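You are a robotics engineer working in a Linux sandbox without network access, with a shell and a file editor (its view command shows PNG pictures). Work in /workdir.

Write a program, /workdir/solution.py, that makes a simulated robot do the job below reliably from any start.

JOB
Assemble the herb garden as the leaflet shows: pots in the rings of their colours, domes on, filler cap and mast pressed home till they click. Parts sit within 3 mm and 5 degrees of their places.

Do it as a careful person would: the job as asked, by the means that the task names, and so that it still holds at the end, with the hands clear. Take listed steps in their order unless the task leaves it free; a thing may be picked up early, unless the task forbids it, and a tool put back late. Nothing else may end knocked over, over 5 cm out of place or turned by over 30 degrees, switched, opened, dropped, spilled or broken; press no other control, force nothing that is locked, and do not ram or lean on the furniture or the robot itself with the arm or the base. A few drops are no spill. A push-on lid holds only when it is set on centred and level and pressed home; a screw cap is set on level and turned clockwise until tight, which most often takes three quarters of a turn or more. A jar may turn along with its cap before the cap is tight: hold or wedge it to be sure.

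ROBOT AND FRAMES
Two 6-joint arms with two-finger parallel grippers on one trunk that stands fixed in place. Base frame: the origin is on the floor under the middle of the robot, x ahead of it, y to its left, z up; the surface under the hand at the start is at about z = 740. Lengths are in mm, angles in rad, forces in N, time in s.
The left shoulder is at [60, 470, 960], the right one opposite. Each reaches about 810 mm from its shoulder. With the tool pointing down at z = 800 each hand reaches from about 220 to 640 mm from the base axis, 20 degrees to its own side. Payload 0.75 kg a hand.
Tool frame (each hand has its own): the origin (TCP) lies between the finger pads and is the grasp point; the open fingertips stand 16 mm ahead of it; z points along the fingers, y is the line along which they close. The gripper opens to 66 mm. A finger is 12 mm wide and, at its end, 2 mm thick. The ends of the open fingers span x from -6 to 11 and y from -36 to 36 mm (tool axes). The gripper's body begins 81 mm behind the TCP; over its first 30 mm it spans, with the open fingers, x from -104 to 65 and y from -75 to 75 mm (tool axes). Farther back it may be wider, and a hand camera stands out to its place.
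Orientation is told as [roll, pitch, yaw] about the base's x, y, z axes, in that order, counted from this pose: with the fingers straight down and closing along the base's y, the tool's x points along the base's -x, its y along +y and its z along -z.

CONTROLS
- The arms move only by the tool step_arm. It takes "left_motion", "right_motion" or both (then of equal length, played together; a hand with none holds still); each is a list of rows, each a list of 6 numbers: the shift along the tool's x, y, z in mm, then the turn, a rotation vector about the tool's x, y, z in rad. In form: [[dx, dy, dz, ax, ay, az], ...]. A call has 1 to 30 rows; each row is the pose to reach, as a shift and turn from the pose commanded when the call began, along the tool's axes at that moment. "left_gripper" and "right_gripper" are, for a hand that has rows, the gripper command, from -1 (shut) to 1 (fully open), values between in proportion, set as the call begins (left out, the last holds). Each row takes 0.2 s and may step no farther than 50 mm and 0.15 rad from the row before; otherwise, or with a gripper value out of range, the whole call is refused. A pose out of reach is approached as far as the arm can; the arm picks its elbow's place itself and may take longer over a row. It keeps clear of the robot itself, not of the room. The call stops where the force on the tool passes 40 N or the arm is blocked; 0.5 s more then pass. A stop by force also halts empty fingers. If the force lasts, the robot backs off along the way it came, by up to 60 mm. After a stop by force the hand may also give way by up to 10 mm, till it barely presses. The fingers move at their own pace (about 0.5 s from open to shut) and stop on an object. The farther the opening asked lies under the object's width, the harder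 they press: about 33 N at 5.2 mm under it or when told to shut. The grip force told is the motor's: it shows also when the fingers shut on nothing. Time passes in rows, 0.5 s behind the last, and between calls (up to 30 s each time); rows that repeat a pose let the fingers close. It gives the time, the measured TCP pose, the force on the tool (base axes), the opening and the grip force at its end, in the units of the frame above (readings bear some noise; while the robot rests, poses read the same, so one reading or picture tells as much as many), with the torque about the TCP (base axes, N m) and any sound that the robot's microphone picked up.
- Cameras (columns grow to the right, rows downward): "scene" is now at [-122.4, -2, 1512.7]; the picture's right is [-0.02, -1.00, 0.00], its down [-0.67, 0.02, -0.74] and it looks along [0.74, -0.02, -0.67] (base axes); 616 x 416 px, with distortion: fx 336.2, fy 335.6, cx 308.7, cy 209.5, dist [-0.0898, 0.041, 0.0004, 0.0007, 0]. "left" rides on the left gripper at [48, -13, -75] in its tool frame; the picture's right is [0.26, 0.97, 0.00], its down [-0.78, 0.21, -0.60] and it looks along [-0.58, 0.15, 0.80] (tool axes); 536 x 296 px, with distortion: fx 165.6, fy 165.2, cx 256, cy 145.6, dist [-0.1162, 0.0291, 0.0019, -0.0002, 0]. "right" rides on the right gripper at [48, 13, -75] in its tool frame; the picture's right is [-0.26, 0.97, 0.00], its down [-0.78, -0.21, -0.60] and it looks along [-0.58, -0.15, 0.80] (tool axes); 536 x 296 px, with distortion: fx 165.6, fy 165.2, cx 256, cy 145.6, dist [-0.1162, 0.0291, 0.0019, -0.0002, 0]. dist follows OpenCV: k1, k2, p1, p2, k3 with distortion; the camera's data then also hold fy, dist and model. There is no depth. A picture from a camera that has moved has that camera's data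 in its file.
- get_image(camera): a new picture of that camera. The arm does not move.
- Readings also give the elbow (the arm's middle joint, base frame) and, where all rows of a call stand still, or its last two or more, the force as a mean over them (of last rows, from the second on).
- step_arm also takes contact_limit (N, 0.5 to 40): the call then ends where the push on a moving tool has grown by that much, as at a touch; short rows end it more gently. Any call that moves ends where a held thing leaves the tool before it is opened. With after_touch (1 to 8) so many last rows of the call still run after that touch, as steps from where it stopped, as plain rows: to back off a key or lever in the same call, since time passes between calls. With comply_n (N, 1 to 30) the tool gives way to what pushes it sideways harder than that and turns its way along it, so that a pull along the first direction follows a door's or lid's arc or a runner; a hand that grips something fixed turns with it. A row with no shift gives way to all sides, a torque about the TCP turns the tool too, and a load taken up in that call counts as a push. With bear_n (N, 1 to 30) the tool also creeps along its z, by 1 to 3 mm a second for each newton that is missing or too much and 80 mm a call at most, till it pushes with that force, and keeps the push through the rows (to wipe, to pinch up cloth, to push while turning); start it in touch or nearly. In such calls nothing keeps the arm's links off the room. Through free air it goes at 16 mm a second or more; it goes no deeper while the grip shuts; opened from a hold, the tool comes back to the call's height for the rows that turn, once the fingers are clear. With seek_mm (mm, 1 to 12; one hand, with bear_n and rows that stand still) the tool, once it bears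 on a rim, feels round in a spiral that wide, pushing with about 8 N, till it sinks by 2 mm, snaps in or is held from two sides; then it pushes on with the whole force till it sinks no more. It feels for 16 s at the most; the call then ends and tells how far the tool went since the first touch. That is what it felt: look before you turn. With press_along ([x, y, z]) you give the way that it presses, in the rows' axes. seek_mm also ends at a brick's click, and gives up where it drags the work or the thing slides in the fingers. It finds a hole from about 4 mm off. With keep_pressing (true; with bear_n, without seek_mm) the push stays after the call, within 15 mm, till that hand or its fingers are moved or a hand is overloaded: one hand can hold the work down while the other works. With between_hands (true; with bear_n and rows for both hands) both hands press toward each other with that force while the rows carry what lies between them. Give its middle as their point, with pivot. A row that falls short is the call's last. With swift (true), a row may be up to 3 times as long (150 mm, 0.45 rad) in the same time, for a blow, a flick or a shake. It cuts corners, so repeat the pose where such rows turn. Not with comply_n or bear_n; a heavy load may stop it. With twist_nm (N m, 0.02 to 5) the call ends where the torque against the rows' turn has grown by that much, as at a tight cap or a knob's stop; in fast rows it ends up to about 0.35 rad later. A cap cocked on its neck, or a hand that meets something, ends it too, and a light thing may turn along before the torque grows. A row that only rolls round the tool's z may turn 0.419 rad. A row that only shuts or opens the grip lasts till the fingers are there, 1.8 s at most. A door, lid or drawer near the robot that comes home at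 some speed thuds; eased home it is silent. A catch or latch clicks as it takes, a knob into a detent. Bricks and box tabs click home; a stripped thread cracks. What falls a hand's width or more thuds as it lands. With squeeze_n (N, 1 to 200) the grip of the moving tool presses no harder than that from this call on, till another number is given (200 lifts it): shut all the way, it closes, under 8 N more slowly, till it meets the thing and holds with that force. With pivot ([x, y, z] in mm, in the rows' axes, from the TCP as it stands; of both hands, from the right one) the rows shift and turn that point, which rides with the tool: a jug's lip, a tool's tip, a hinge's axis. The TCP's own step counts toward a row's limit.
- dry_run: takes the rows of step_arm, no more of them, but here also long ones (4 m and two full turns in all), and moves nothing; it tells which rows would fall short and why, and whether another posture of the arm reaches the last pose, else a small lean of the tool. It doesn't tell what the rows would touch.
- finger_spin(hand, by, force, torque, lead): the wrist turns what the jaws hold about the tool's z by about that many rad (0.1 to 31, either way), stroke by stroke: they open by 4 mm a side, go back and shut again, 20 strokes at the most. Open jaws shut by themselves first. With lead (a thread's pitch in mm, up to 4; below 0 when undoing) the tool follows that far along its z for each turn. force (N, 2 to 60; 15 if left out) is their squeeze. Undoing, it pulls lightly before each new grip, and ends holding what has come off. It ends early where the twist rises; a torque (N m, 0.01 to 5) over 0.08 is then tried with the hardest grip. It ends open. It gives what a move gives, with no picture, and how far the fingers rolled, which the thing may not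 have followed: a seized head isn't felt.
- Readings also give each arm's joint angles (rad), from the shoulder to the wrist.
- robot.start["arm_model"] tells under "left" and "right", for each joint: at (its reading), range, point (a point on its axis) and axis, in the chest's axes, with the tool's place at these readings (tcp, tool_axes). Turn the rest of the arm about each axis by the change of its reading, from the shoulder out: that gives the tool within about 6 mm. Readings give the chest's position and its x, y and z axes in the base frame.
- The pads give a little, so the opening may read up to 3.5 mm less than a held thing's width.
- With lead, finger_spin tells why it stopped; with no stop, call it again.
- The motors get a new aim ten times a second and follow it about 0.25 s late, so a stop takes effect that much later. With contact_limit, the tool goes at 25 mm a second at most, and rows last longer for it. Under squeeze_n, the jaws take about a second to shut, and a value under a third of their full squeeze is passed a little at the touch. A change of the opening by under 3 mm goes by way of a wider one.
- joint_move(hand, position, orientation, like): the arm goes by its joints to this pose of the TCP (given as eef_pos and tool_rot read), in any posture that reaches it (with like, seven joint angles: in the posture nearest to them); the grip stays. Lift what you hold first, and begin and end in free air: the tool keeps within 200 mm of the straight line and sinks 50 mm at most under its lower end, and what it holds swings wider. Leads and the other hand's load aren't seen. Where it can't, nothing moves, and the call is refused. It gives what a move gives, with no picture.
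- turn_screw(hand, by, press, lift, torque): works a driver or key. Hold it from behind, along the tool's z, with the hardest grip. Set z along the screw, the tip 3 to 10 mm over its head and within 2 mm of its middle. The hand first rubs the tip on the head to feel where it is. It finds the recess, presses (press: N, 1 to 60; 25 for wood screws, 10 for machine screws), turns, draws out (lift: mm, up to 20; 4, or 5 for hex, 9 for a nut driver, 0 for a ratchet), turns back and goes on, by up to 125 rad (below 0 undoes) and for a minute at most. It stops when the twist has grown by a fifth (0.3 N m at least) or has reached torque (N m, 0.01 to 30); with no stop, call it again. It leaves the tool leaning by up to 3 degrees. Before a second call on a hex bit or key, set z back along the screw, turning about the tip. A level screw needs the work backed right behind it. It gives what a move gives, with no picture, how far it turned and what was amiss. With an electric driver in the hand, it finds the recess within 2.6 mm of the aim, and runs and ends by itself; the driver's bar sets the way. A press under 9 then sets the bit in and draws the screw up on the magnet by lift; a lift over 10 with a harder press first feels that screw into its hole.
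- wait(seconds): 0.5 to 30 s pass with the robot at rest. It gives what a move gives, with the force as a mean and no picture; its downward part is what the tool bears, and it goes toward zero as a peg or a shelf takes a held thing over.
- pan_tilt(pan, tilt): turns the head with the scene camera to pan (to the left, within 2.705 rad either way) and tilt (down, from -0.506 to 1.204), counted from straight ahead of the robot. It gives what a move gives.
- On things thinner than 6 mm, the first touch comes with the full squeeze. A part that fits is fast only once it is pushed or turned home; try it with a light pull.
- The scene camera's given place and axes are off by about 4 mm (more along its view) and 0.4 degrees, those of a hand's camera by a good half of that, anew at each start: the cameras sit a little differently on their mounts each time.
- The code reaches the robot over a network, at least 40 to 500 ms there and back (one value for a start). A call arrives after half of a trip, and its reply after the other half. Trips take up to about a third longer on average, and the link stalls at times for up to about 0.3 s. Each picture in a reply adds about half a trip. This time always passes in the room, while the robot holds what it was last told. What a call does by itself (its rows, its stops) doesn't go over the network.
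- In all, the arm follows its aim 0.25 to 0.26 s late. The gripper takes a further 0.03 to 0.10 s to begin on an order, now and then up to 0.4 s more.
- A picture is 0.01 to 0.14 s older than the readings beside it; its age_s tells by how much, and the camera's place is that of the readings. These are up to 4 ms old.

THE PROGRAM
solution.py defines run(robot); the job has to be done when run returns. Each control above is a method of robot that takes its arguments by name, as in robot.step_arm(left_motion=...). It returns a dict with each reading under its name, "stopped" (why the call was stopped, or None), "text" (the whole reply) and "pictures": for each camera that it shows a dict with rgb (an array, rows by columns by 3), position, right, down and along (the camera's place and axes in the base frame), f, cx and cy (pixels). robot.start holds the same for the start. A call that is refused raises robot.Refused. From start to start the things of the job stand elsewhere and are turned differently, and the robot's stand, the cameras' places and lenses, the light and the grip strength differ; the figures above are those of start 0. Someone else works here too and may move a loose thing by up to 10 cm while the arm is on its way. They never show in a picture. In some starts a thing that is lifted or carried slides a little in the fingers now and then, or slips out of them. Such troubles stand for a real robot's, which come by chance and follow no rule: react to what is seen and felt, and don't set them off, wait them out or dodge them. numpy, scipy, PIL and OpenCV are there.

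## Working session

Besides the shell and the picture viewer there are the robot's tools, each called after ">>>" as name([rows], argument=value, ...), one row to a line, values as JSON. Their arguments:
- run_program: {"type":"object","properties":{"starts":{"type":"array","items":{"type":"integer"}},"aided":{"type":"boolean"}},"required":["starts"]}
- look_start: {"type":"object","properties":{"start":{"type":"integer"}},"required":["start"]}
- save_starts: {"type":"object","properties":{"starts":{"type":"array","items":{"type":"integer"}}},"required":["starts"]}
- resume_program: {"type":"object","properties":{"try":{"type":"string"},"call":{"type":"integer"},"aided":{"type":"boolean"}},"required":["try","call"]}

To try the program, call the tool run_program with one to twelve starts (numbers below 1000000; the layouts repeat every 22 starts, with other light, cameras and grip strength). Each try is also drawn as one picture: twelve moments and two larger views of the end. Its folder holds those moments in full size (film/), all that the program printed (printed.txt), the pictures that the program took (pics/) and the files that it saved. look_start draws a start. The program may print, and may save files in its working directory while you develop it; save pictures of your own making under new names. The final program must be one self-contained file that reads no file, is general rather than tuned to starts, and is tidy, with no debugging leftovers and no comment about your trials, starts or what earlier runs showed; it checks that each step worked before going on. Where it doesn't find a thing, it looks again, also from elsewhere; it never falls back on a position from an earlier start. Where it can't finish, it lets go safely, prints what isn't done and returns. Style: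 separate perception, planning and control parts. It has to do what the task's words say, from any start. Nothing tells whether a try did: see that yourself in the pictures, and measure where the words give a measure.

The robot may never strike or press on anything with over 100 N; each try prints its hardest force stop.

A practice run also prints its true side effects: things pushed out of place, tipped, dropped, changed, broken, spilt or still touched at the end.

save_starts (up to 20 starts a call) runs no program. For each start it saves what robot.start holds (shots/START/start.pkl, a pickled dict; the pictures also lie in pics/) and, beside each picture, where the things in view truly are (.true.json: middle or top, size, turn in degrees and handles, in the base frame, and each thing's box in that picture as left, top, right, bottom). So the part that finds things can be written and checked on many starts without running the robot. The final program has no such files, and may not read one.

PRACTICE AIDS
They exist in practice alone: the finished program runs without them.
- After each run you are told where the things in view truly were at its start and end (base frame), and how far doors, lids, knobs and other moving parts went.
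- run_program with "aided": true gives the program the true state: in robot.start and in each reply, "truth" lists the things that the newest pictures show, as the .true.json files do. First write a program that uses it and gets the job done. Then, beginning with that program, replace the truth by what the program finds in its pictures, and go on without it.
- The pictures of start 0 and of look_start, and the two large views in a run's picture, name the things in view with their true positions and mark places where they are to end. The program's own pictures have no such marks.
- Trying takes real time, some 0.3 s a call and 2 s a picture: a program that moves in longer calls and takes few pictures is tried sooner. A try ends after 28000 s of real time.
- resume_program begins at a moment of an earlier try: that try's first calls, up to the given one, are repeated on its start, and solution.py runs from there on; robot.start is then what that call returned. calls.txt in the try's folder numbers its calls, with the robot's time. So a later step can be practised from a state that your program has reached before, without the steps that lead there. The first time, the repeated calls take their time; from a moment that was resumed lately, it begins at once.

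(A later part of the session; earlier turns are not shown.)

```bash
cd /workdir; cat src/p_job.py
```

```text
class Job:
    """The steps of the assembly, each tried anew after a setback."""

    ATTEMPTS = 6

    def __init__(self, robot):
        self.body = Body(robot)
        self.link, self.arms, self.layout = self.body.link, self.body.arms, self.body.layout

    # ---- taking a part

    def close_in(self, arm, name, grip, spare=24):
        """Bring the fingers round a thing with some spare opening, steering by the hand's camera; gives its pose."""
        opening = min(grip_width(SHAPES[name], grip) + spare, 66)
        self.body.travel(arm, backed(self.layout.where[name] @ grip, 70), opening=opening)
        doubt = 7.0
        for distance in (22, 0, 0, 0, 0):
            fit = self.layout.sight(arm.look(), name, doubt)
            if fit is None or not fit.count:
                raise Setback(f"the {name} is not where it was")
            self.layout.correct(name, fit.T)
            goal, doubt = backed(fit.T @ grip, distance), 1.5
            if arm.miss(goal) < 2.2 or arm.in_touch:
                break
            arm.steer(goal, step=15)
        if arm.in_touch:
            arm.glide(lifted(arm.tool, 2))
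        return fit.T

    def read_holder(self, arm):
        """The mast's own faces do not show how it is turned; its holder does."""
        self.body.face(arm, apply(self.layout.where["holder"], 20 * Z), 220, 0, 25)
        fit = self.layout.sight(arm.look(), "holder", 15)
        if fit is None:
            raise Setback("the mast's holder is not where it was")
        self.layout.correct("holder", fit.T)
        self.layout.put("mast", lifted(self.layout.where["holder"], 8))

    def take(self, name):
        """Grip the part and lift it; tells whether it can be fitted from that grip."""
        part, arm, where = PARTS[name], self.arms[PARTS[name].hand], self.layout.where
        if name not in where:
            raise Setback(f"the {name} is not found")
        if name == "mast" and "holder" in where and norm((where[name] - lifted(where["holder"], 8))[:3, 3]) < 20:
            self.read_holder(arm)
        seat, room = self.layout.seat(name), self.body.room(arm, name)
        cost, grip = best_grip(part, where[name], seat, room)
        if cost == np.inf:
            grip = Regrasp(part, seat, room).next_grip(where[name])
        if grip is None:
            raise Setback(f"no way to hold the {name}")
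        lies = self.close_in(arm, name, grip)
        held = squared(inv(arm.tool) @ lies, grip)
        self.layout.handled.add(name)
        arm.grip(0)
        if abs(arm.opening + 0.5 - grip_width(part.shape, grip)) > 5:
            raise Setback(f"the fingers did not close on the {name}")
        del where[name]
        arm.cargo, arm.held = name, held
        if part.clicks:
            self.link.catch = "open"
        for _ in range(3):
            short = part.shape.lowest(lies) + 45 - part.shape.lowest(arm.tool @ arm.held)
            if short > 8:
                arm.glide(lifted(arm.tool, short), step=10)
                self.body.check_hold(arm)
        return cost < np.inf

    def put_down(self, arm):
        """Set the held part on a clear spot of the table, where it is best taken anew."""
        self.body.check_hold(arm)
        name, plan = arm.cargo, Regrasp(PARTS[arm.cargo], self.layout.seat(arm.cargo), self.body.room(arm))
        place, tool = plan.next_place(arm.held)
        if tool is None:
            raise Setback(f"no room to put the {name} down")
        self.body.travel(arm, lifted(tool, 25))
        arm.steer(lifted(tool, 6), step=8)
        arm.glide(lifted(tool, -3), step=3)
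        self.let_go(arm)
        self.layout.put(name, place)

    def take_to_fit(self, name):
        for _ in range(REGRASPS + 1):
            if self.take(name):
                return
            self.put_down(self.arms[PARTS[name].hand])
        raise Setback(f"no good grip on the {name}")

    # ---- fitting a part

    def carry_over(self, arm):
        """Bring the held part above its seat; a big one stops higher up first, in case it has slid."""
        part, seat = PARTS[arm.cargo], self.layout.seat(arm.cargo)
        arm.held = arm.held @ inv(best_turn(part, seat, arm.held, self.body.room(arm))[1])
        above = lifted(seat, part.entry + HOVER)
        if part.watch:
            self.body.travel(arm, drawn_in(arm.side, lifted(above, 25) @ inv(arm.held), REACH - 10))
            self.body.check_hold(arm)
        self.body.travel(arm, above @ inv(arm.held))

    def clicked(self, name):
        return PARTS[name].clicks and self.link.catch == "shut"

    def let_go(self, arm):
        """Leave the held part where it is; one that has clicked home is fitted."""
        name, arm.cargo = arm.cargo, None
        self.layout.where[name] = arm.tool @ arm.held
        if self.clicked(name):
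            self.layout.where[name] = self.layout.seat(name)
            self.layout.fitted.append(name)
        arm.release()

    def seen_offset(self, name, eye):
        """How a part that should be on its seat lies there, or None where it is not seen."""
        part, view, hand = PARTS[name], eye.look(), self.body.hands(eye)
        base = self.layout.sight(view, part.base, 3.0, hand)
        found = base and self.layout.track(view, name, base.carrying(part.seat, 0.2 * self.layout.PLAY),
                                           slack_of(1.5, 1.5, 1.5, 1.5), slack_of(4, 4, 6, 4), hand)
        return inv(found[1]) @ found[0].T if found and found[0].support > 0.55 else None

    def check_seated(self, name, eye, turns=(None, -25, 25)):
        """Whether a view shows the part in its place; the turn None is the view from where the eye is."""
        seat = self.layout.where[name] = self.layout.seat(name)
        for turn in turns:
            if turn:
                self.body.face(eye, apply(seat, 20 * Z), 190, turn, 30)
            offset = self.seen_offset(name, eye)
            if offset is not None and norm(offset[:3, 3]) < 3.5 and tilt_of(offset) < 4 * DEG:
                self.layout.fitted.append(name)
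                return True
        if offset is None:
            del self.layout.where[name]
        else:
            self.layout.where[name] = seat @ offset
        return False

    def fit_part(self, name):
        arm = self.arms[PARTS[name].hand]
        if arm.cargo is None:
            if name in self.layout.handled and not self.layout.on_table(name) and self.check_seated(name, arm, (-25, 25)):
                return
            self.take_to_fit(name)
        self.carry_over(arm)
        fitting = Fitting(self.body, arm)
        fitting.seat_part()
        self.let_go(arm)
        if name not in self.layout.fitted and not self.check_seated(name, fitting.eye):
            raise Setback(f"the {name} does not sit right")

    def press_top(self, name):
        """Press a fitted part home with the shut fingertips, which cannot pull the catch open again."""
        arm, lies = self.arms["right"], self.layout.where[name]
        top = Z * SHAPES[name].bounds[1][2]
        cost, tool = best_touch(arm.side, apply(lies, top + 6 * Z), self.body.room(arm))
        if cost == np.inf:
            raise Setback(f"no way to press the {name}")
        lies = self.close_in(arm, name, inv(lies) @ tool, spare=0)
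        over = arm.tool
        arm.press(apply(over, FINGERTIP)[2] - apply(lies, top)[2], 16)
        arm.glide(over, backed(over, 40), step=12)
        if self.link.catch == "open":
            raise Setback(f"no click under the {name}")

    # ---- the trough

    def draw_trough_near(self):
        """Draw the trough to where both arms reach all of it."""
        start = self.layout.where["trough"]
        goal = best_trough_place(start, self.layout.things("trough", *self.layout.fitted))
        if goal is start:
            return
        grips = {}
        for arm, sign in zip(self.arms.values(), (-1, 1)):
            room = self.body.room(arm, "trough")
            options = [grip for y in (-25, -40, -10) for grip in grips_at((133.5 * sign, y, 61), (15, 25, 35, 45), np.pi / 2)]
            grips[arm] = easiest(options, lambda g: sum(taking_effort(arm.side, T @ g, room, 34) for T in (start, goal)))[1]
            self.close_in(arm, "trough", grips[arm])
        for arm in grips:
            arm.grip(0)
        start = self.layout.where["trough"]
        way = straight(start, goal, 8)
        pull = 8 * unit((goal - start)[:3, 3])
        holds = {arm: inv(start) @ arm.tool for arm in grips}
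        paths = {arm: follow(arm.side, arm.q, [T @ hold for T in way], 0.0) for arm, hold in holds.items()}
        if None in paths.values():
            raise Setback("the arms cannot draw the trough that way")
        play({arm: arm.rows(path, pull) for arm, path in paths.items()})
        play({arm: arm.rows([arm.q], 0 * pull) for arm in grips})
        ends = [arm.tool @ inv(hold) for arm, hold in holds.items()]
        self.layout.put("trough", levelled(sum(ends) / 2, TABLE_Z))
        for arm in grips:
            arm.grip(30)
        for arm in grips:
            arm.glide(backed(arm.tool, 70), step=15)
        fit = self.layout.sight(arm.look(), "trough", 5)
        if fit is None:
            raise Setback("the trough did not follow the hands")
        self.layout.correct("trough", fit.T)

    # ---- setbacks

    def back_off(self, arm):
        """Take a hand out of touch, with what it still holds."""
        if arm.cargo and arm.opening < grip_width(SHAPES[arm.cargo], inv(arm.held)) / 2:
            arm.cargo = None
        if norm((arm.tool - arm.home)[:3, 3]) < 40:
            return
        if arm.cargo is None:
            arm.release()
        elif self.clicked(arm.cargo):
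            self.let_go(arm)
        else:
            self.body.check_hold(arm)
            part, seat = PARTS[arm.cargo], self.layout.seat(arm.cargo)
            rise = part.entry + 10 - max(part.shape.lowest(arm.tool @ arm.held) - seat[2, 3], 0)
            arm.glide(drawn_in(arm.side, lifted(arm.tool, max(rise, 0)), REACH), step=8)

    def renew_grip(self, arm, anyway):
        """Put a held part down if it cannot be fitted as it is held, or anyway."""
        if arm.cargo is None:
            return
        if anyway or best_turn(PARTS[arm.cargo], self.layout.seat(arm.cargo), arm.held, self.body.room(arm))[0] == np.inf:
            self.put_down(arm)

    def recover(self, regrip):
        """Take both hands out of the way after a setback; with regrip, empty them too."""
        moves = (lambda arm: self.link("wait", seconds=0.5), self.back_off,
                 lambda arm: self.renew_grip(arm, regrip), self.body.go_home)
        for move, arm in itertools.product(moves, self.arms.values()):
            try:
                move(arm)
            except SETBACKS as setback:
                print(f"While backing off: {setback}")

    def attempt(self, title, step):
        """Try a step until it works; tells whether it did."""
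        for attempt in range(1, self.ATTEMPTS + 1):
            try:
                self.body.survey(("trough", "holder", title) if attempt > 1 else (), title != "calibration")
                step()
                for arm in self.arms.values():
                    self.body.go_home(arm)
                return True
            except SETBACKS as setback:
                print(f"{title}, attempt {attempt}: {setback}")
                self.recover(regrip=attempt in (3, self.ATTEMPTS))
                if title in self.layout.fitted:
                    return True
        return False

    def steps(self):
        """The titles and actions in their order. The mast's catch may spring open unheard while a hand is on it."""
        steps = [("calibration", self.body.calibrate)]
        for name in PARTS:
            steps.append((name, partial(self.fit_part, name)))
            if name == "float":
                steps.append(("drawing the trough near", self.draw_trough_near))
            if name in ("cap", "mast", "lamp"):
                steps.append((f"pressing {name}", partial(self.press_top, name)))
        return steps

    def assemble(self):
        for arm in self.arms.values():
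            arm.park()
        undone = [title for title, _ in itertools.dropwhile(lambda step: self.attempt(*step), self.steps())]
        print("Not done: " + ", ".join(undone) if undone else "The herb garden is assembled.")
```

>>> run_program(starts=[334,339,342,356,358,362,343,344], aided=true)

```text
start 334: the program ran to its end; ended at 1174 s after 765 calls; force stops 0; side effects: none; picture: runs/033_start334/film.png
truly, at the start (base frame, mm): herb trough middle [579.0, -43.0, 776.0], turned -94.0 degrees; float gauge middle [502.0, -224.0, 781.0], turned -84.0 degrees; pot deck middle [455.0, 285.0, 755.0], turned -65.0 degrees; basil pot middle [361.0, -415.0, 777.0], turned -59.0 degrees; seedling dome middle [453.0, -475.0, 761.0], turned -100.0 degrees; thyme pot middle [560.0, -296.0, 777.0], turned -91.0 degrees; seedling dome middle [647.0, -357.0, 761.0], turned -73.0 degrees; sage pot middle [389.0, -241.0, 777.0], turned -109.0 degrees; seedling dome middle [531.0, -421.0, 761.0], turned -90.0 degrees; grow lamp middle [665.0, 276.0, 755.0], turned -104.0 degrees; filler cap middle [572.0, -358.0, 748.0], turned -92.0 degrees; lamp mast middle [639.0, -246.0, 863.0], turned -91.0 degrees; mast holder middle [639.0, -246.0, 760.0], turned -91.0 degrees
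truly, at the end (base frame, mm): herb trough middle [373.0, -25.0, 776.0], turned -108.0 degrees; float gauge middle [351.0, -127.0, 791.0], turned -81.0 degrees; pot deck middle [356.0, -19.0, 817.0], turned -108.0 degrees; basil pot middle [398.0, 65.0, 799.0], turned 51.0 degrees; seedling dome middle [357.0, -61.0, 834.0], turned -44.0 degrees; thyme pot middle [378.0, 2.0, 799.0], turned -15.0 degrees; seedling dome middle [398.0, 64.0, 834.0], turned -32.0 degrees; sage pot middle [358.0, -60.0, 799.0], turned -97.0 degrees; seedling dome middle [377.0, 3.0, 834.0], turned -34.0 degrees; grow lamp middle [401.0, -35.0, 976.0], turned -108.0 degrees; filler cap middle [297.0, -109.0, 817.0], turned -113.0 degrees; lamp mast middle [439.0, -47.0, 877.0], turned -18.0 degrees
purple pot, attempt 1: the purple pot is not where it was
assembled

start 339: the program ran to its end; ended at 1256 s after 722 calls; force stops 0; side effects: none; picture: runs/033_start339/film.png
truly, at the start (base frame, mm): herb trough middle [579.0, -30.0, 776.0], turned -101.0 degrees; float gauge middle [467.0, -257.0, 781.0], turned -93.0 degrees; pot deck middle [425.0, 319.0, 755.0], turned -71.0 degrees; basil pot middle [457.0, -423.0, 777.0], turned -68.0 degrees; seedling dome middle [552.0, -457.0, 761.0], turned -123.0 degrees; thyme pot middle [579.0, -234.0, 777.0], turned -82.0 degrees; seedling dome middle [668.0, -351.0, 761.0], turned -62.0 degrees; sage pot middle [390.0, -330.0, 777.0], turned -60.0 degrees; seedling dome middle [654.0, -423.0, 761.0], turned -86.0 degrees; grow lamp middle [645.0, 270.0, 755.0], turned -91.0 degrees; filler cap middle [500.0, -346.0, 748.0], turned -86.0 degrees; lamp mast middle [666.0, -263.0, 863.0], turned -83.0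 degrees
truly, at the end (base frame, mm): herb trough middle [387.0, -33.0, 776.0], turned -115.0 degrees; float gauge middle [353.0, -132.0, 791.0], turned -103.0 degrees; pot deck middle [371.0, -25.0, 817.0], turned -115.0 degrees; basil pot middle [422.0, 53.0, 799.0], turned -78.0 degrees; seedling dome middle [368.0, -67.0, 834.0], turned -73.0 degrees; thyme pot middle [395.0, -7.0, 799.0], turned -62.0 degrees; seedling dome middle [394.0, -8.0, 834.0], turned -56.0 degrees; sage pot middle [367.0, -67.0, 799.0], turned -41.0 degrees; seedling dome middle [422.0, 52.0, 834.0], turned -35.0 degrees; grow lamp middle [414.0, -46.0, 976.0], turned -114.0 degrees; filler cap middle [302.0, -108.0, 817.0], turned -52.0 degrees; lamp mast middle [450.0, -62.0, 877.0], turned -24.0 degrees
assembled

start 342: the program ran to its end; ended at 1405 s after 802 calls; force stops 0; side effects: none; picture: runs/033_start342/film.png
truly, at the start (base frame, mm): herb trough middle [533.0, -23.0, 776.0], turned -113.0 degrees; float gauge middle [428.0, -241.0, 781.0], turned -97.0 degrees; pot deck middle [440.0, 310.0, 755.0], turned -88.0 degrees; basil pot middle [445.0, -442.0, 777.0], turned -125.0 degrees; seedling dome middle [548.0, -478.0, 761.0], turned -78.0 degrees; thyme pot middle [531.0, -237.0, 777.0], turned -100.0 degrees; seedling dome middle [619.0, -353.0, 761.0], turned -91.0 degrees; sage pot middle [358.0, -244.0, 777.0], turned -75.0 degrees; seedling dome middle [619.0, -448.0, 761.0], turned -95.0 degrees; grow lamp middle [637.0, 299.0, 755.0], turned -82.0 degrees; filler cap middle [448.0, -321.0, 748.0], turned -117.0 degrees; lamp mast middle [626.0, -264.0, 863.0], turned -80.0 degrees; mast holder middle [626.0, -264.0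, 760.0], turned -80.0 degrees
truly, at the end (base frame, mm): herb trough middle [380.0, -31.0, 776.0], turned -113.0 degrees; float gauge middle [349.0, -131.0, 791.0], turned -74.0 degrees; pot deck middle [363.0, -23.0, 817.0], turned -113.0 degrees; basil pot middle [413.0, 57.0, 799.0], turned -12.0 degrees; seedling dome middle [359.0, -63.0, 834.0], turned -25.0 degrees; thyme pot middle [386.0, -4.0, 799.0], turned -80.0 degrees; seedling dome middle [386.0, -4.0, 834.0], turned -70.0 degrees; sage pot middle [359.0, -64.0, 799.0], turned -56.0 degrees; seedling dome middle [412.0, 57.0, 834.0], turned -56.0 degrees; grow lamp middle [408.0, -43.0, 976.0], turned -113.0 degrees; filler cap middle [296.0, -107.0, 817.0], turned -95.0 degrees; lamp mast middle [444.0, -59.0, 877.0], turned -23.0 degrees; mast holder middle [626.0, -264.0, 760.0], turned -80.0 degrees
purple pot, attempt 1: the purple pot is not where it was
pressing lamp, attempt 1: no click under the lamp
pressing lamp, attempt 2: no click under the lamp
pressing lamp, attempt 3: no click under the lamp
pressing lamp, attempt 4: no click under the lamp
pressing lamp, attempt 5: no click under the lamp
pressing lamp, attempt 6: no click under the lamp
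failed pressing lamp

start 356: the program ran to its end; ended at 1127 s after 700 calls; force stops 0; side effects: none; picture: runs/033_start356/film.png
truly, at the start (base frame, mm): herb trough middle [579.0, -43.0, 776.0], turned -94.0 degrees; float gauge middle [502.0, -223.0, 781.0], turned -84.0 degrees; pot deck middle [454.0, 285.0, 755.0], turned -65.0 degrees; basil pot middle [361.0, -415.0, 777.0], turned -59.0 degrees; seedling dome middle [454.0, -475.0, 761.0], turned -100.0 degrees; thyme pot middle [560.0, -296.0, 777.0], turned -91.0 degrees; seedling dome middle [647.0, -357.0, 761.0], turned -73.0 degrees; sage pot middle [389.0, -240.0, 777.0], turned -109.0 degrees; seedling dome middle [531.0, -421.0, 761.0], turned -90.0 degrees; grow lamp middle [665.0, 276.0, 755.0], turned -104.0 degrees; filler cap middle [572.0, -358.0, 748.0], turned -92.0 degrees; lamp mast middle [639.0, -245.0, 863.0], turned -91.0 degrees; mast holder middle [639.0, -245.0, 760.0], turned -91.0 degrees
truly, at the end (base frame, mm): herb trough middle [375.0, -26.0, 776.0], turned -108.0 degrees; float gauge middle [353.0, -128.0, 791.0], turned -87.0 degrees; pot deck middle [357.0, -19.0, 817.0], turned -108.0 degrees; basil pot middle [399.0, 65.0, 799.0], turned 59.0 degrees; seedling dome middle [399.0, 64.0, 834.0], turned 13.0 degrees; thyme pot middle [378.0, 1.0, 799.0], turned -18.0 degrees; seedling dome middle [358.0, -61.0, 834.0], turned -18.0 degrees; sage pot middle [358.0, -61.0, 799.0], turned -97.0 degrees; seedling dome middle [379.0, 2.0, 834.0], turned -47.0 degrees; grow lamp middle [403.0, -35.0, 976.0], turned -108.0 degrees; filler cap middle [298.0, -109.0, 817.0], turned -110.0 degrees; lamp mast middle [441.0, -47.0,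 877.0], turned -18.0 degrees
assembled

start 358: the program ran to its end; ended at 1605 s after 929 calls; force stops 0; side effects: none; picture: runs/033_start358/film.png
truly, at the start (base frame, mm): herb trough middle [506.0, -43.0, 776.0], turned -97.0 degrees; float gauge middle [521.0, -230.0, 781.0], turned -79.0 degrees; pot deck middle [405.0, 277.0, 755.0], turned -57.0 degrees; basil pot middle [401.0, -430.0, 777.0], turned -68.0 degrees; seedling dome middle [510.0, -444.0, 761.0], turned -105.0 degrees; thyme pot middle [591.0, -267.0, 777.0], turned -84.0 degrees; seedling dome middle [614.0, -348.0, 761.0], turned -104.0 degrees; sage pot middle [483.0, -300.0, 777.0], turned -86.0 degrees; seedling dome middle [697.0, -449.0, 761.0], turned -68.0 degrees; grow lamp middle [612.0, 315.0, 755.0], turned -96.0 degrees; filler cap middle [535.0, -365.0, 748.0], turned -86.0 degrees; lamp mast middle [686.0, -256.0, 863.0], turned -83.0 degrees; mast holder middle [686.0, -256.0, 760.0], turned -83.0 degrees
truly, at the end (base frame, mm): herb trough middle [380.0, -23.0, 776.0], turned -108.0 degrees; float gauge middle [360.0, -126.0, 791.0], turned -50.0 degrees; pot deck middle [364.0, -17.0, 817.0], turned -108.0 degrees; basil pot middle [405.0, 67.0, 799.0], turned -89.0 degrees; seedling dome middle [405.0, 67.0, 834.0], turned -91.0 degrees; thyme pot middle [386.0, 4.0, 799.0], turned -43.0 degrees; seedling dome middle [367.0, -59.0, 834.0], turned -61.0 degrees; sage pot middle [366.0, -59.0, 799.0], turned -37.0 degrees; seedling dome middle [386.0, 3.0, 834.0], turned -5.0 degrees; grow lamp middle [409.0, -32.0, 976.0], turned -107.0 degrees; filler cap middle [306.0, -108.0, 817.0], turned -28.0 degrees; lamp mast middle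 [447.0, -44.0, 877.0], turned -17.0 degrees
yellow dome, attempt 1: the yellow dome is not where it was
assembled

start 362: the program ran to its end; ended at 1064 s after 721 calls; force stops 0; side effects: none; picture: runs/033_start362/film.png
truly, at the start (base frame, mm): herb trough middle [590.0, -9.0, 776.0], turned -100.0 degrees; float gauge middle [354.0, -183.0, 781.0], turned -127.0 degrees; pot deck middle [477.0, 318.0, 755.0], turned -89.0 degrees; basil pot middle [406.0, -414.0, 777.0], turned -70.0 degrees; seedling dome middle [547.0, -451.0, 761.0], turned -116.0 degrees; thyme pot middle [552.0, -273.0, 777.0], turned -72.0 degrees; seedling dome middle [635.0, -325.0, 761.0], turned -98.0 degrees; sage pot middle [461.0, -327.0, 777.0], turned -96.0 degrees; seedling dome middle [730.0, -373.0, 761.0], turned -95.0 degrees; grow lamp middle [645.0, 340.0, 755.0], turned -88.0 degrees; filler cap middle [527.0, -360.0, 748.0], turned -91.0 degrees; lamp mast middle [663.0, -224.0, 863.0], turned -110.0 degrees; mast holder middle [663.0, -224.0, 760.0], turned -110.0 degrees
truly, at the end (base frame, mm): herb trough middle [377.0, -25.0, 776.0], turned -113.0 degrees; float gauge middle [345.0, -125.0, 791.0], turned -149.0 degrees; pot deck middle [361.0, -17.0, 817.0], turned -113.0 degrees; basil pot middle [411.0, 61.0, 799.0], turned -91.0 degrees; seedling dome middle [411.0, 62.0, 834.0], turned -82.0 degrees; thyme pot middle [385.0, 1.0, 799.0], turned -16.0 degrees; seedling dome middle [359.0, -59.0, 834.0], turned -61.0 degrees; sage pot middle [359.0, -59.0, 799.0], turned -57.0 degrees; seedling dome middle [385.0, 1.0, 834.0], turned -74.0 degrees; grow lamp middle [404.0, -37.0, 976.0], turned -114.0 degrees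; filler cap middle [294.0, -101.0, 817.0], turned -55.0 degrees; lamp mast middle [440.0, -53.0, 877.0], turned -24.0 degrees
assembled

start 343: the program ran to its end; ended at 1265 s after 717 calls; force stops 0; side effects: none; picture: runs/033_start343/film.png
truly, at the start (base frame, mm): herb trough middle [507.0, -27.0, 776.0], turned -120.0 degrees; float gauge middle [454.0, -234.0, 781.0], turned -95.0 degrees; pot deck middle [443.0, 314.0, 755.0], turned -83.0 degrees; basil pot middle [346.0, -282.0, 777.0], turned -124.0 degrees; seedling dome middle [448.0, -476.0, 761.0], turned -103.0 degrees; thyme pot middle [528.0, -243.0, 777.0], turned -100.0 degrees; seedling dome middle [714.0, -361.0, 761.0], turned -110.0 degrees; sage pot middle [442.0, -306.0, 777.0], turned -59.0 degrees; seedling dome middle [551.0, -428.0, 761.0], turned -122.0 degrees; grow lamp middle [628.0, 347.0, 755.0], turned -72.0 degrees; filler cap middle [457.0, -390.0, 748.0], turned -83.0 degrees; lamp mast middle [628.0, -261.0, 863.0], turned -95.0 degrees; mast holder middle [628.0, -261.0, 760.0], turned -95.0 degrees
truly, at the end (base frame, mm): herb trough middle [378.0, -30.0, 776.0], turned -114.0 degrees; float gauge middle [346.0, -129.0, 791.0], turned -73.0 degrees; pot deck middle [362.0, -22.0, 817.0], turned -114.0 degrees; basil pot middle [413.0, 56.0, 799.0], turned -43.0 degrees; seedling dome middle [358.0, -63.0, 834.0], turned -56.0 degrees; thyme pot middle [386.0, -3.0, 799.0], turned -80.0 degrees; seedling dome middle [413.0, 56.0, 834.0], turned -75.0 degrees; sage pot middle [358.0, -63.0, 799.0], turned -37.0 degrees; seedling dome middle [386.0, -3.0, 834.0], turned -71.0 degrees; grow lamp middle [405.0, -42.0, 976.0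], turned -114.0 degrees; filler cap middle [294.0, -105.0, 817.0], turned -48.0 degrees; lamp mast middle [441.0, -58.0, 877.0], turned -24.0 degrees; mast holder middle [627.0, -262.0, 760.0], turned -95.0 degrees
assembled

start 344: the program ran to its end; ended at 1161 s after 798 calls; force stops 0; side effects: none; picture: runs/033_start344/film.png
truly, at the start (base frame, mm): herb trough middle [542.0, -12.0, 776.0], turned -101.0 degrees; float gauge middle [425.0, -214.0, 781.0], turned -66.0 degrees; pot deck middle [539.0, 337.0, 755.0], turned -93.0 degrees; basil pot middle [386.0, -418.0, 777.0], turned -68.0 degrees; seedling dome middle [491.0, -440.0, 761.0], turned -91.0 degrees; thyme pot middle [541.0, -230.0, 777.0], turned -78.0 degrees; seedling dome middle [645.0, -335.0, 761.0], turned -81.0 degrees; sage pot middle [343.0, -225.0, 777.0], turned -71.0 degrees; seedling dome middle [636.0, -404.0, 761.0], turned -92.0 degrees; grow lamp middle [737.0, 289.0, 755.0], turned -58.0 degrees; filler cap middle [464.0, -292.0, 748.0], turned -83.0 degrees; lamp mast middle [628.0, -253.0, 863.0], turned -85.0 degrees; mast holder middle [628.0, -253.0, 760.0], turned -85.0 degrees
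truly, at the end (base frame, mm): herb trough middle [383.0, -22.0, 776.0], turned -113.0 degrees; float gauge middle [353.0, -122.0, 791.0], turned -43.0 degrees; pot deck middle [367.0, -14.0, 817.0], turned -113.0 degrees; basil pot middle [416.0, 66.0, 799.0], turned 41.0 degrees; seedling dome middle [417.0, 66.0, 834.0], turned 6.0 degrees; thyme pot middle [390.0, 4.0, 799.0], turned -71.0 degrees; seedling dome middle [366.0, -56.0, 834.0], turned -74.0 degrees; sage pot middle [365.0, -56.0, 799.0], turned -66.0 degrees; seedling dome middle [391.0, 5.0, 834.0], turned -71.0 degrees; grow lamp middle [411.0, -33.0, 976.0], turned -113.0 degrees; filler cap middle [301.0, -99.0, 817.0], turned -61.0 degrees; lamp mast middle [447.0, -49.0, 877.0], turned -23.0 degrees; mast holder middle [628.0, -253.0, 760.0], turned -85.0 degrees
mast, attempt 1: the mast does not go in
assembled
```

```bash
cd /workdir; cat src/m_arm.py src/m_body.py src/n_fitting.py
```

```text
# ======================================================================
# Control
# ======================================================================

class Setback(Exception):
    """A step did not go as planned."""


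# A picture or a reading that makes no sense counts as a setback too.
SETBACKS = (Setback, ArithmeticError, LookupError, ValueError)


class Link:
    """Calls the robot's controls, hands the readings to the arms, and keeps the last sound that a catch made."""

    def __init__(self, robot):
        self.robot, self.start = robot, robot.start
        self.arms, self.catch = [], None

    def __call__(self, control, **arguments):
        try:
            reply = getattr(self.robot, control)(**arguments)
        except self.robot.Refused as refusal:
            raise Setback(f"{control} was refused: {refusal}") from None
        for sound in re.findall("snap|click|pop", str(reply.get("heard"))):
            self.catch = "open" if sound == "pop" else "shut"
        for arm in self.arms:
            if arm.side + "_eef_pos" in reply:
                arm.note(reply)
        return reply


class Arm:
    """Moves one tool to true poses, making up for the joints' offsets, play and softness."""

    STIFFNESS = np.array([170.0, 280.0, 280.0, 85.0, 250.0, 12.0])
    TOUCH = 13.0

    def __init__(self, link, side):
        self.link, self.side = link, side
        self.home = leaning(SHOULDER[side] + (280, 0, 70), 0, 0)
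        self.offsets = np.zeros(6)
        self.trim = np.zeros((2, 6))
        self.going = np.zeros(6)
        self.strain = np.zeros(6)
        self.cargo, self.held = None, None
        link.arms.append(self)
        self.note(link.start)
        self.command = self.read
        self.camera = HandCamera(link.start["pictures"][side], self.read, self.opening)

    @property
    def q(self):
        return self.read_q + self.offsets

    @property
    def tool(self):
        return chain(self.side, self.q)[0]

    def note(self, reply):
        side = self.side
        self.opening = reply[side + "_opening"]
        self.in_touch = norm(reply[side + "_contact_force"]) > self.TOUCH
        self.read_q = np.delete(reply[side + "_joint angles"], 2)
        turn = Rotation.from_euler("xyz", reply[side + "_tool_rot"]).as_matrix()
        self.note_pose(pose(reply[side + "_eef_pos"], turn @ FINGERS_DOWN))

    def note_pose(self, read):
        """Refine the coarse joint readings by the finer reading of the tool's pose."""
        scale = np.array([1, 1, 1, 200, 200, 200.0])
        jacobian = arm_jacobian(self.side, self.read_q) * scale[:, None]
        miss = twist_between(chain(self.side, self.read_q)[0], read) * scale
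        self.read_q = self.read_q + np.linalg.solve(jacobian.T @ jacobian + 100 * np.eye(6), jacobian.T @ miss)
        self.read = read

    def look(self):
        picture = self.link("get_image", camera=self.side)["pictures"][self.side]
        self.note_pose(self.camera.read_tool(picture))
        return self.camera.view(picture, self.tool, self.opening)

    def lead(self, q, going):
        """How far each joint's aim must lie ahead of it while it goes down (-1) or up (1)."""
        torque = gravity_torque(self.side, q)
        middle = np.array([0, -5, -6, 0, 0, 0]) - torque * (0, 2.9, 0, 10, 8, 10)
        play = np.array([2.5, 12 + 1.1 * torque[1], 7.3, 2.5, 3, 3])
        return (middle + going * play) / 1000 + self.trim.mean(0) + going * (self.trim[1] - self.trim[0]) / 2

    def rows(self, path, forces):
        """The poses to command so that the joints follow the path and the tool pushes with the forces."""
        aims, before = [], self.q + self.strain
        for q, force in zip(path, np.broadcast_to(forces, (len(path), 3))):
            self.strain = arm_jacobian(self.side, q)[:3].T @ force / 1000 / self.STIFFNESS
            aim = q + self.strain
            self.going = np.clip(self.going + (aim - before) / 0.0008, -1, 1)
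            aims.append(chain(self.side, aim - self.offsets + self.lead(q, self.going))[0])
            before = aim
        return aims

    def run(self, path, forces=0.0, rest=1, opening=None):
        fingers = {} if opening is None else {self.side + "_gripper": opening / 33 - 1}
        play({self: self.rows(path, forces)}, rest, **fingers)

    def learn(self, wanted):
        """Adjust the leads by what the last free move fell short of the wanted joint angles."""
        if self.in_touch:
            return
        short = np.clip(wanted - self.q, -0.03, 0.03)
        share = np.array([1 - self.going, 1 + self.going]) / 2
        self.trim += short * (0.3 + 0.7 * share) * (0.4, 0.7, 0.5, 0.15, 0.2, 0.15)

    def miss(self, goal):
        twist = twist_between(self.tool, goal)
        return norm(twist[:3]) + 60 * norm(twist[3:])

    def trace(self, goals, step, spare):
        poses = [T for a, b in zip([self.tool] + goals, goals) for T in straight(a, b, step)]
        return follow(self.side, self.q, poses, spare)

    def can_reach(self, goals):
        return self.trace(goals, 2.5, 0.3) is not None

    def way_through(self, goals, step):
        path = self.trace(goals, step, 0.0)
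        if path is None:
            raise Setback(f"the {self.side} arm cannot reach there")
        return path

    def glide(self, *goals, step=25.0):
        """Go straight through the goals, which may lie in touch with something."""
        self.run(self.way_through(list(goals), step))

    def steer(self, *goals, step):
        """Go straight through goals in free air."""
        path = self.way_through(list(goals), step)
        self.run(path)
        self.learn(path[-1])

    def press(self, depth, newtons):
        """Go straight down, push, and ease off to a light touch that cannot pull on the work."""
        path = self.way_through([lifted(self.tool, -depth)], 2.0)
        way = self.rows(path, -Z)
        push = self.rows(path[-1:] * 6, -np.outer(np.linspace(2, newtons, 6), Z))
        play({self: way + push + push[-1:] * 3 + push[-2::-2]})
        self.strain = np.zeros(6)

    def grip(self, opening, **options):
        options[self.side + "_gripper"] = float(np.clip(opening / 33 - 1, -1, 1))
        play({self: [self.command]}, 2, **options)

    def release(self):
        self.grip(self.opening + 12)
        self.glide(drawn_in(self.side, backed(self.tool, 45), REACH), step=12)

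    def park(self):
        self.link("joint_move", hand=self.side, position=self.home[:3, 3].tolist(), orientation=[0, 0, 0])
        self.command = self.home


def play(aims, rest=1, **options):
    """Send each arm through its poses; all lists are equally long."""
    arms = list(aims)
    frames, before = [], [arm.command for arm in arms]
    for frame in zip(*aims.values()):
        twists = [twist_between(a, b) for a, b in zip(before, frame)]
        count = 1 + int(max(max(norm(t[:3]) / 45, norm(t[3:]) / 0.14) for t in twists))
        frames += [[nudged(a, t * (k + 1) / count) for a, t in zip(before, twists)] for k in range(count)]
        before = frame
    frames += [before] * rest
    for first in range(0, len(frames), 30):
        chunk = frames[first:first + 30]
        for k, arm in enumerate(arms):
            local = [inv(arm.command) @ frame[k] for frame in chunk]
            options[arm.side + "_motion"] = [np.r_[T[:3, 3], rotvec(T[:3, :3])].tolist() for T in local]
        reply = arms[0].link("step_arm", **options)
        cut_short = reply["stopped"] or "out of reach" in reply["text"]
        for arm, last in zip(arms, chunk[-1]):
            arm.command = arm.read if cut_short else last
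        if cut_short:
            raise Setback(reply["stopped"] or "a pose was out of reach")


class Body:
    """Both arms and the head, with what they know of the table."""

    HEAD_POSES = ((0.0, 0.8), (-0.2, 0.7), (0.2, 0.9))
    CALIBRATION_POSES = ((0, 25, 0), (-25, 35, -35), (25, 35, 35), (10, 15, -40), (-10, 15, 40))

    def __init__(self, robot):
        self.link = Link(robot)
        self.arms = {side: Arm(self.link, side) for side in SHOULDER}
        self.layout = Layout()
        self.head, self.head_mount = None, np.eye(4)

    def other(self, arm):
        return self.arms["left" if arm.side == "right" else "right"]

    def hands(self, *without):
        """The hands and their loads as posed shapes."""
        arms = [arm for arm in self.arms.values() if arm not in without]
        return ([(hand_shape(arm.opening), arm.tool) for arm in arms]
                + [(SHAPES[arm.cargo], arm.tool @ arm.held) for arm in arms if arm.cargo])

    def room(self, arm, *without):
        other = self.other(arm)
        return Room(self.layout.things(*without) + self.hands(arm), arm_balls(other.side, other.q, other.opening))

    def travel(self, arm, goal, opening=None):
        cargo = apply(arm.held, SHAPES[arm.cargo].hull_points()) if arm.cargo else None
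        path = goal is not None and route(arm.side, arm.q, goal, self.room(arm), max(arm.opening, opening or 0), cargo)
        if not path:
            raise Setback(f"no clear way for the {arm.side} arm")
        arm.run(path, opening=opening)
        arm.learn(path[-1])

    def face(self, arm, target, distance, turn, lean):
        """Bring an empty hand's camera to a view of the target; turn and lean are in degrees."""
        self.travel(arm, best_viewpoint(arm.side, target, distance, turn * DEG, lean * DEG, self.room(arm)), 66)

    def go_home(self, arm):
        """Clear the scene camera's view; a held part stays upright."""
        if arm.cargo:
            turn = rot(-Z * bearing(arm.side, arm.tool[:3, 3]))
            self.travel(arm, pose(arm.home[:3, 3] + (90, 0, -40), turn @ arm.tool[:3, :3]))
        elif norm((arm.tool - arm.home)[:3, 3]) > 40:
            self.travel(arm, arm.home, opening=66)

    def scene(self, head=HEAD_POSES[0]):
        if head != self.head:
            self.link("pan_tilt", pan=head[0], tilt=head[1])
            self.head = head
        picture = self.link("get_image", camera="scene")["pictures"]["scene"]
        return View(picture, View.camera_of(picture) @ self.head_mount)

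    # ---- finding the things

    def other_views(self, by_hand):
        """Pictures of the table from more and more places, each with the hands that it may show."""
        for head in self.HEAD_POSES[1:2 if by_hand else 3]:
            yield self.scene(head), self.hands()
        for side, sign in (("right", -1), ("left", 1)) if by_hand else ():
            arm = self.arms[side]
            for x, y, turn in ((600, 330, 0), (420, 300, -25 * sign), (520, 60, 0)) if arm.cargo is None else ():
                with suppress(Setback):
                    self.face(arm, np.array([x, sign * y, TABLE_Z]), 330, turn, 20)
                    yield arm.look(), self.hands(arm)
            self.go_home(arm)

    def survey(self, suspects=(), by_hand=True):
        """Check that the things on the table are where they were; look for the others and for the suspects."""
        layout, view = self.layout, self.scene()
        held = [arm.cargo for arm in self.arms.values()]
        on_table = [name for name in layout.where if layout.on_table(name) and name != "leaflet"]
        sought = [name for name in on_table if name in suspects or seems_moved(layout, view, self.hands(), name)]
        sought += [name for name in SHAPES if name not in [*layout.where, *held]]
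        for name in set(sought) - {"trough"}:
            layout.where.pop(name, None)
        lost, views = sought, itertools.chain([(view, self.hands())], self.other_views(by_hand))
        while lost and (seen := next(views, None)):
            lost = search(layout, *seen, lost)
        for name in layout.handled.intersection(sought, layout.where):
            with suppress(Setback):
                self.inspect(name)
        for arm in self.arms.values():
            if arm.cargo is None:
                self.go_home(arm)
        if "trough" in lost and ("trough" not in on_table or seems_moved(layout, self.scene(), self.hands(), "trough")):
            raise Setback("the trough is not found")

    def inspect(self, name):
        """Take a close look at how a part lies that may have fallen."""
        arm = self.arms[PARTS[name].hand]
        if arm.cargo is None:
            self.face(arm, SHAPES[name].middle(self.layout.where[name]), 220, 0, 25)
            search(self.layout, arm.look(), self.hands(arm), [name])

    def calibrate(self):
        """Find the joints' offsets and the head camera's error from views of the trough."""
        first = self.layout.where["trough"]
        calibration, middle = Calibration(first), apply(first, (0, 0, 50))
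        for arm in self.arms.values():
            for least, (turn, lean, spin) in itertools.product((0.62, 0.5), self.CALIBRATION_POSES):
                if least < 0.6 and calibration.is_settled(arm.side):
                    break
                arm.offsets = calibration.offsets(arm.side)
                heading = bearing(arm.side, middle) + turn * DEG
                with suppress(Setback):
                    self.travel(arm, viewpoint(arm.side, middle, 240, heading, lean * DEG, spin * DEG))
                    view = arm.look()
                    fit = self.layout.fit(view, "trough", calibration.expected(arm.side, arm.read_q))
                    if fit.support > least:
                        calibration.add(arm.side, arm.read_q, view.tool, fit)
            self.go_home(arm)
        for side, arm in self.arms.items():
            arm.offsets = calibration.offsets(side)
        view = self.scene()
        again = self.layout.fit(view, "trough", Fit(first, slack_of(3, 0.1, 0.1, 1)))
        if again.support < 0.42 or norm((again.T - first)[:3, 3]) > 4:
            raise Setback("the trough has been moved")
        if not all(map(calibration.is_settled, self.arms)):
            raise Setback("the hands' cameras do not make out the trough")
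        correction = calibration.trough() @ inv(levelled(again.T, TABLE_Z))
        self.head_mount = self.head_mount @ inv(view.camera) @ correction @ view.camera
        self.layout.where = {name: correction @ T for name, T in self.layout.where.items()}

    # ---- a held part

    def check_hold(self, arm):
        """Find the held part again; gives how it has moved in the tool frame."""
        view, loose = arm.look(), slip_slack(arm.tool, arm.held)
        sliding = Fit(view.tool, loose).loosened(np.r_[0, 0, 7, 0, 0, 0][:, None]).slack
        lies = arm.tool @ arm.held
        over_pinch = apply(lies, SHAPES[arm.cargo].hull_points())[:, 2].max() - apply(arm.tool, PINCH)[2]
        sags = [sag for sag in (0, 14, 28, 42) if sag < max(over_pinch, 0) + 8]
        found = self.layout.track(view, arm.cargo, Fit(lies), 0.4 * loose, sliding, sags=sags)
        before, arm.held = arm.held, arm.held if found is None else inv(arm.tool) @ found[0].T
        return arm.held @ inv(before)


PUSHES = (12, 12, 15, 15, 20, 25)


class Fitting:
    """Sets a held part on its seat, steering by the camera of this hand or of the other one."""

    UNSURE = slack_of(2.5, 2.0, 1.5, 1.5)
    DRIFT = slack_of(0.3, 0.6, 0.25, 0.25)

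    def __init__(self, body, arm):
        self.body, self.layout, self.arm = body, body.layout, arm
        self.name, self.part = arm.cargo, PARTS[arm.cargo]
        self.eye = body.other(arm) if self.part.watch else arm
        self.posts = itertools.cycle(self.part.watch[1:] if self.part.watch else ())
        self.seat, self.held, self.slack = self.layout.seat(self.name), arm.held, self.UNSURE
        self.lip = self.part.corner[2] if self.part.corner else self.part.entry
        self.poise = max(4.0, self.lip / 5) if self.part.clicks else 1.0 if self.part.loose else 0.0

    def offset(self):
        """The part's pose, counted from its seat."""
        return inv(self.seat) @ self.arm.tool @ self.held

    def height(self):
        return self.offset()[2, 3]

    def depth(self):
        return self.lip - self.height()

    def is_in(self):
        """Whether the part is too low to be resting on the rim of its seat."""
        return self.depth() > 4

    def stray(self, aim=(0, 0)):
        return norm(self.offset()[:2, 3] - aim)

    def tool_for(self, offset):
        return self.seat @ offset @ inv(self.held)

    def measure(self, touched=False):
        arm, part, watched = self.arm, self.part, self.eye is not self.arm
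        if watched and touched:
            self.follow_slip()
        view, loose = self.eye.look(), slip_slack(arm.tool, self.held)
        hand = [(hand_shape(arm.opening), arm.tool)] if watched else []
        base = self.layout.sight(view, part.base, 3.0, hand + [(part.shape, arm.tool @ self.held)])
        if base is None:
            raise Setback(f"the {part.base} is not where it was")
        offset = self.offset()
        anchor = Fit(arm.tool @ self.held)
        if watched:
            anchor = base.carrying(part.seat @ offset, view.sight_slack(anchor.T[:3, 3]))
        slack = Fit(anchor.T, self.slack).loosened(0.4 * loose if touched else self.DRIFT).slack
        found = self.layout.track(view, self.name, anchor, slack, loose, hand)
        if found is None:
            raise Setback(f"the {self.name} is not seen in the hand")
        fit, anchored = found
        self.slack, self.held = fit.slack, inv(arm.tool) @ fit.T
        self.seat = anchored @ inv(offset) if watched else base.T @ part.seat
        if not watched or tilt_of(inv(arm.held) @ self.held) > 6 * DEG:
            arm.held = self.held

    def measure_anew(self):
        """Measure from the watching hand's next viewpoint."""
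        seat, (heading, lean) = self.layout.seat(self.name), next(self.posts)
        target = apply(seat, self.part.watch[0])
        self.body.face(self.eye, target, 200, heading + (yaw_of(seat) - bearing(self.eye.side, target)) / DEG, lean)
        self.measure()

    def follow_slip(self):
        """Let the holding hand's own camera tell whether the part has slid."""
        slip = self.body.check_hold(self.arm)
        if norm(apply(slip, PINCH) - PINCH) + 50 * norm(rotvec(slip[:3, :3])) > 4:
            self.held, self.slack = slip @ self.held, self.UNSURE

    def take_bearings(self):
        if self.part.watch:
            self.measure_anew()
            self.measure_anew()
            self.follow_slip()
        else:
            self.measure()

    def line_up(self, aim):
        """Come down in steps until the part hangs straight over the aim (x and y from its seat)."""
        hover = self.part.entry + self.part.clear
        for step in range(10):
            goal = self.tool_for(pose((*aim, hover if step else hover + 6)))
            self.arm.steer(*([] if self.part.loose else [lifted(goal, 5)]), goal, step=8)
            self.measure()
            if self.is_in():
                return
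            allowed = (1.4 if self.part.loose else 0.8) + 0.1 * step
            if self.height() < hover + 4 and self.stray(aim) < allowed:
                if self.part.watch and not self.part.corner:
                    self.measure_anew()
                if self.stray(aim) < allowed + 0.2:
                    return
        if self.stray(aim) > 3:
            raise Setback(f"the {self.name} does not line up with its seat")

    def tucking(self, aim, x, y):
        """The tool's poses that dip that corner into the hole, push it against the walls, and level the part there."""
        rise = min(10.0, abs(y) / 5)
        depth, inset, push = 2 + 0.6 * rise, 1.7 + 0.18 * rise, 1.7 + 0.13 * rise

        def tipped(height, outward, share):
            corner = np.r_[(x, y) + outward * np.sign((x, y)) + share * aim, self.lip + height]
            tilt = rot(share * rise / 2 * np.array([-1 / y, 1 / x, 0]))
            return self.tool_for(pose(corner, tilt) @ pose((-x, -y, 0)))

        dipped = tipped(-depth, -inset, 1)
        return [tipped(3, -inset, 1), dipped, dipped, tipped(-depth, push, 1),
                tipped(-min(depth + 3, self.lip - 1), push, 0), tipped(self.poise - self.lip, 0, 0)]

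    def lower(self, aim):
        """Lower the part into its seat; if it has corners, by the first of them that the arm can dip."""
        part, arm = self.part, self.arm
        for signs in itertools.product((1, -1), repeat=2) if part.corner else ():
            way = self.tucking(aim, *np.multiply(part.corner[:2], signs))
            if arm.can_reach(way):
                return arm.glide(*way, step=2.5)
        arm.glide(self.tool_for(pose((*aim, self.lip - 11) if part.watch else Z * self.poise)), step=4)

    def insert(self, aim):
        """Lower the part, and push it on the farther the surer it is in; tells whether it went in."""
        self.lower(aim)
        for extra in (0, 0, 0, 0) if self.part.clicks else (0, 3, 6, 9):
            self.measure(touched=True)
            if self.height() < max(self.poise + 3.5, self.part.clicks * self.lip / 2):
                return True
            if not self.is_in():
                return False
            target = max(self.poise - extra, self.height() - 2.5 * self.depth())
            self.arm.glide(self.tool_for(pose(Z * target)), step=5)
        return self.depth() > self.lip / 3

    def centre(self):
        """Even out the play that a loose part has in its seat."""
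        for _ in range(6):
            if not self.part.loose or (self.stray() < 0.9 and self.height() < self.poise + 2):
                break
            self.arm.steer(self.tool_for(pose(Z * self.poise)), step=8)
            self.measure()

    def press_home(self):
        for newtons in PUSHES:
            self.arm.press(max(self.height(), 0), newtons)
            if self.arm.link.catch == "shut":
                return
            self.measure(touched=True)
            self.centre()
        raise Setback(f"the {self.name} does not click")

    def seat_part(self):
        """Where the part does not go in, aim against the last miss, and later also a little to each side."""
        self.take_bearings()
        miss = np.zeros(2)
        for probe in ((0, 0), (0, 0), (0, 0), (1.2, 0), (0, 1.2), (-1.2, 0), (0, -1.2)):
            aim = probe - np.clip(0.3 * miss, -1, 1)
            self.line_up(aim)
            if self.insert(aim):
                self.centre()
                return self.press_home() if self.part.clicks else None
            miss = self.offset()[:2, 3] - aim
            self.arm.glide(lifted(self.arm.tool, max(self.part.entry + self.part.clear + 3 - self.height(), 4)), step=5)
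            self.slack = Fit(self.seat, self.slack).loosened(0.5 * self.UNSURE).slack
        raise Setback(f"the {self.name} does not go in")
```

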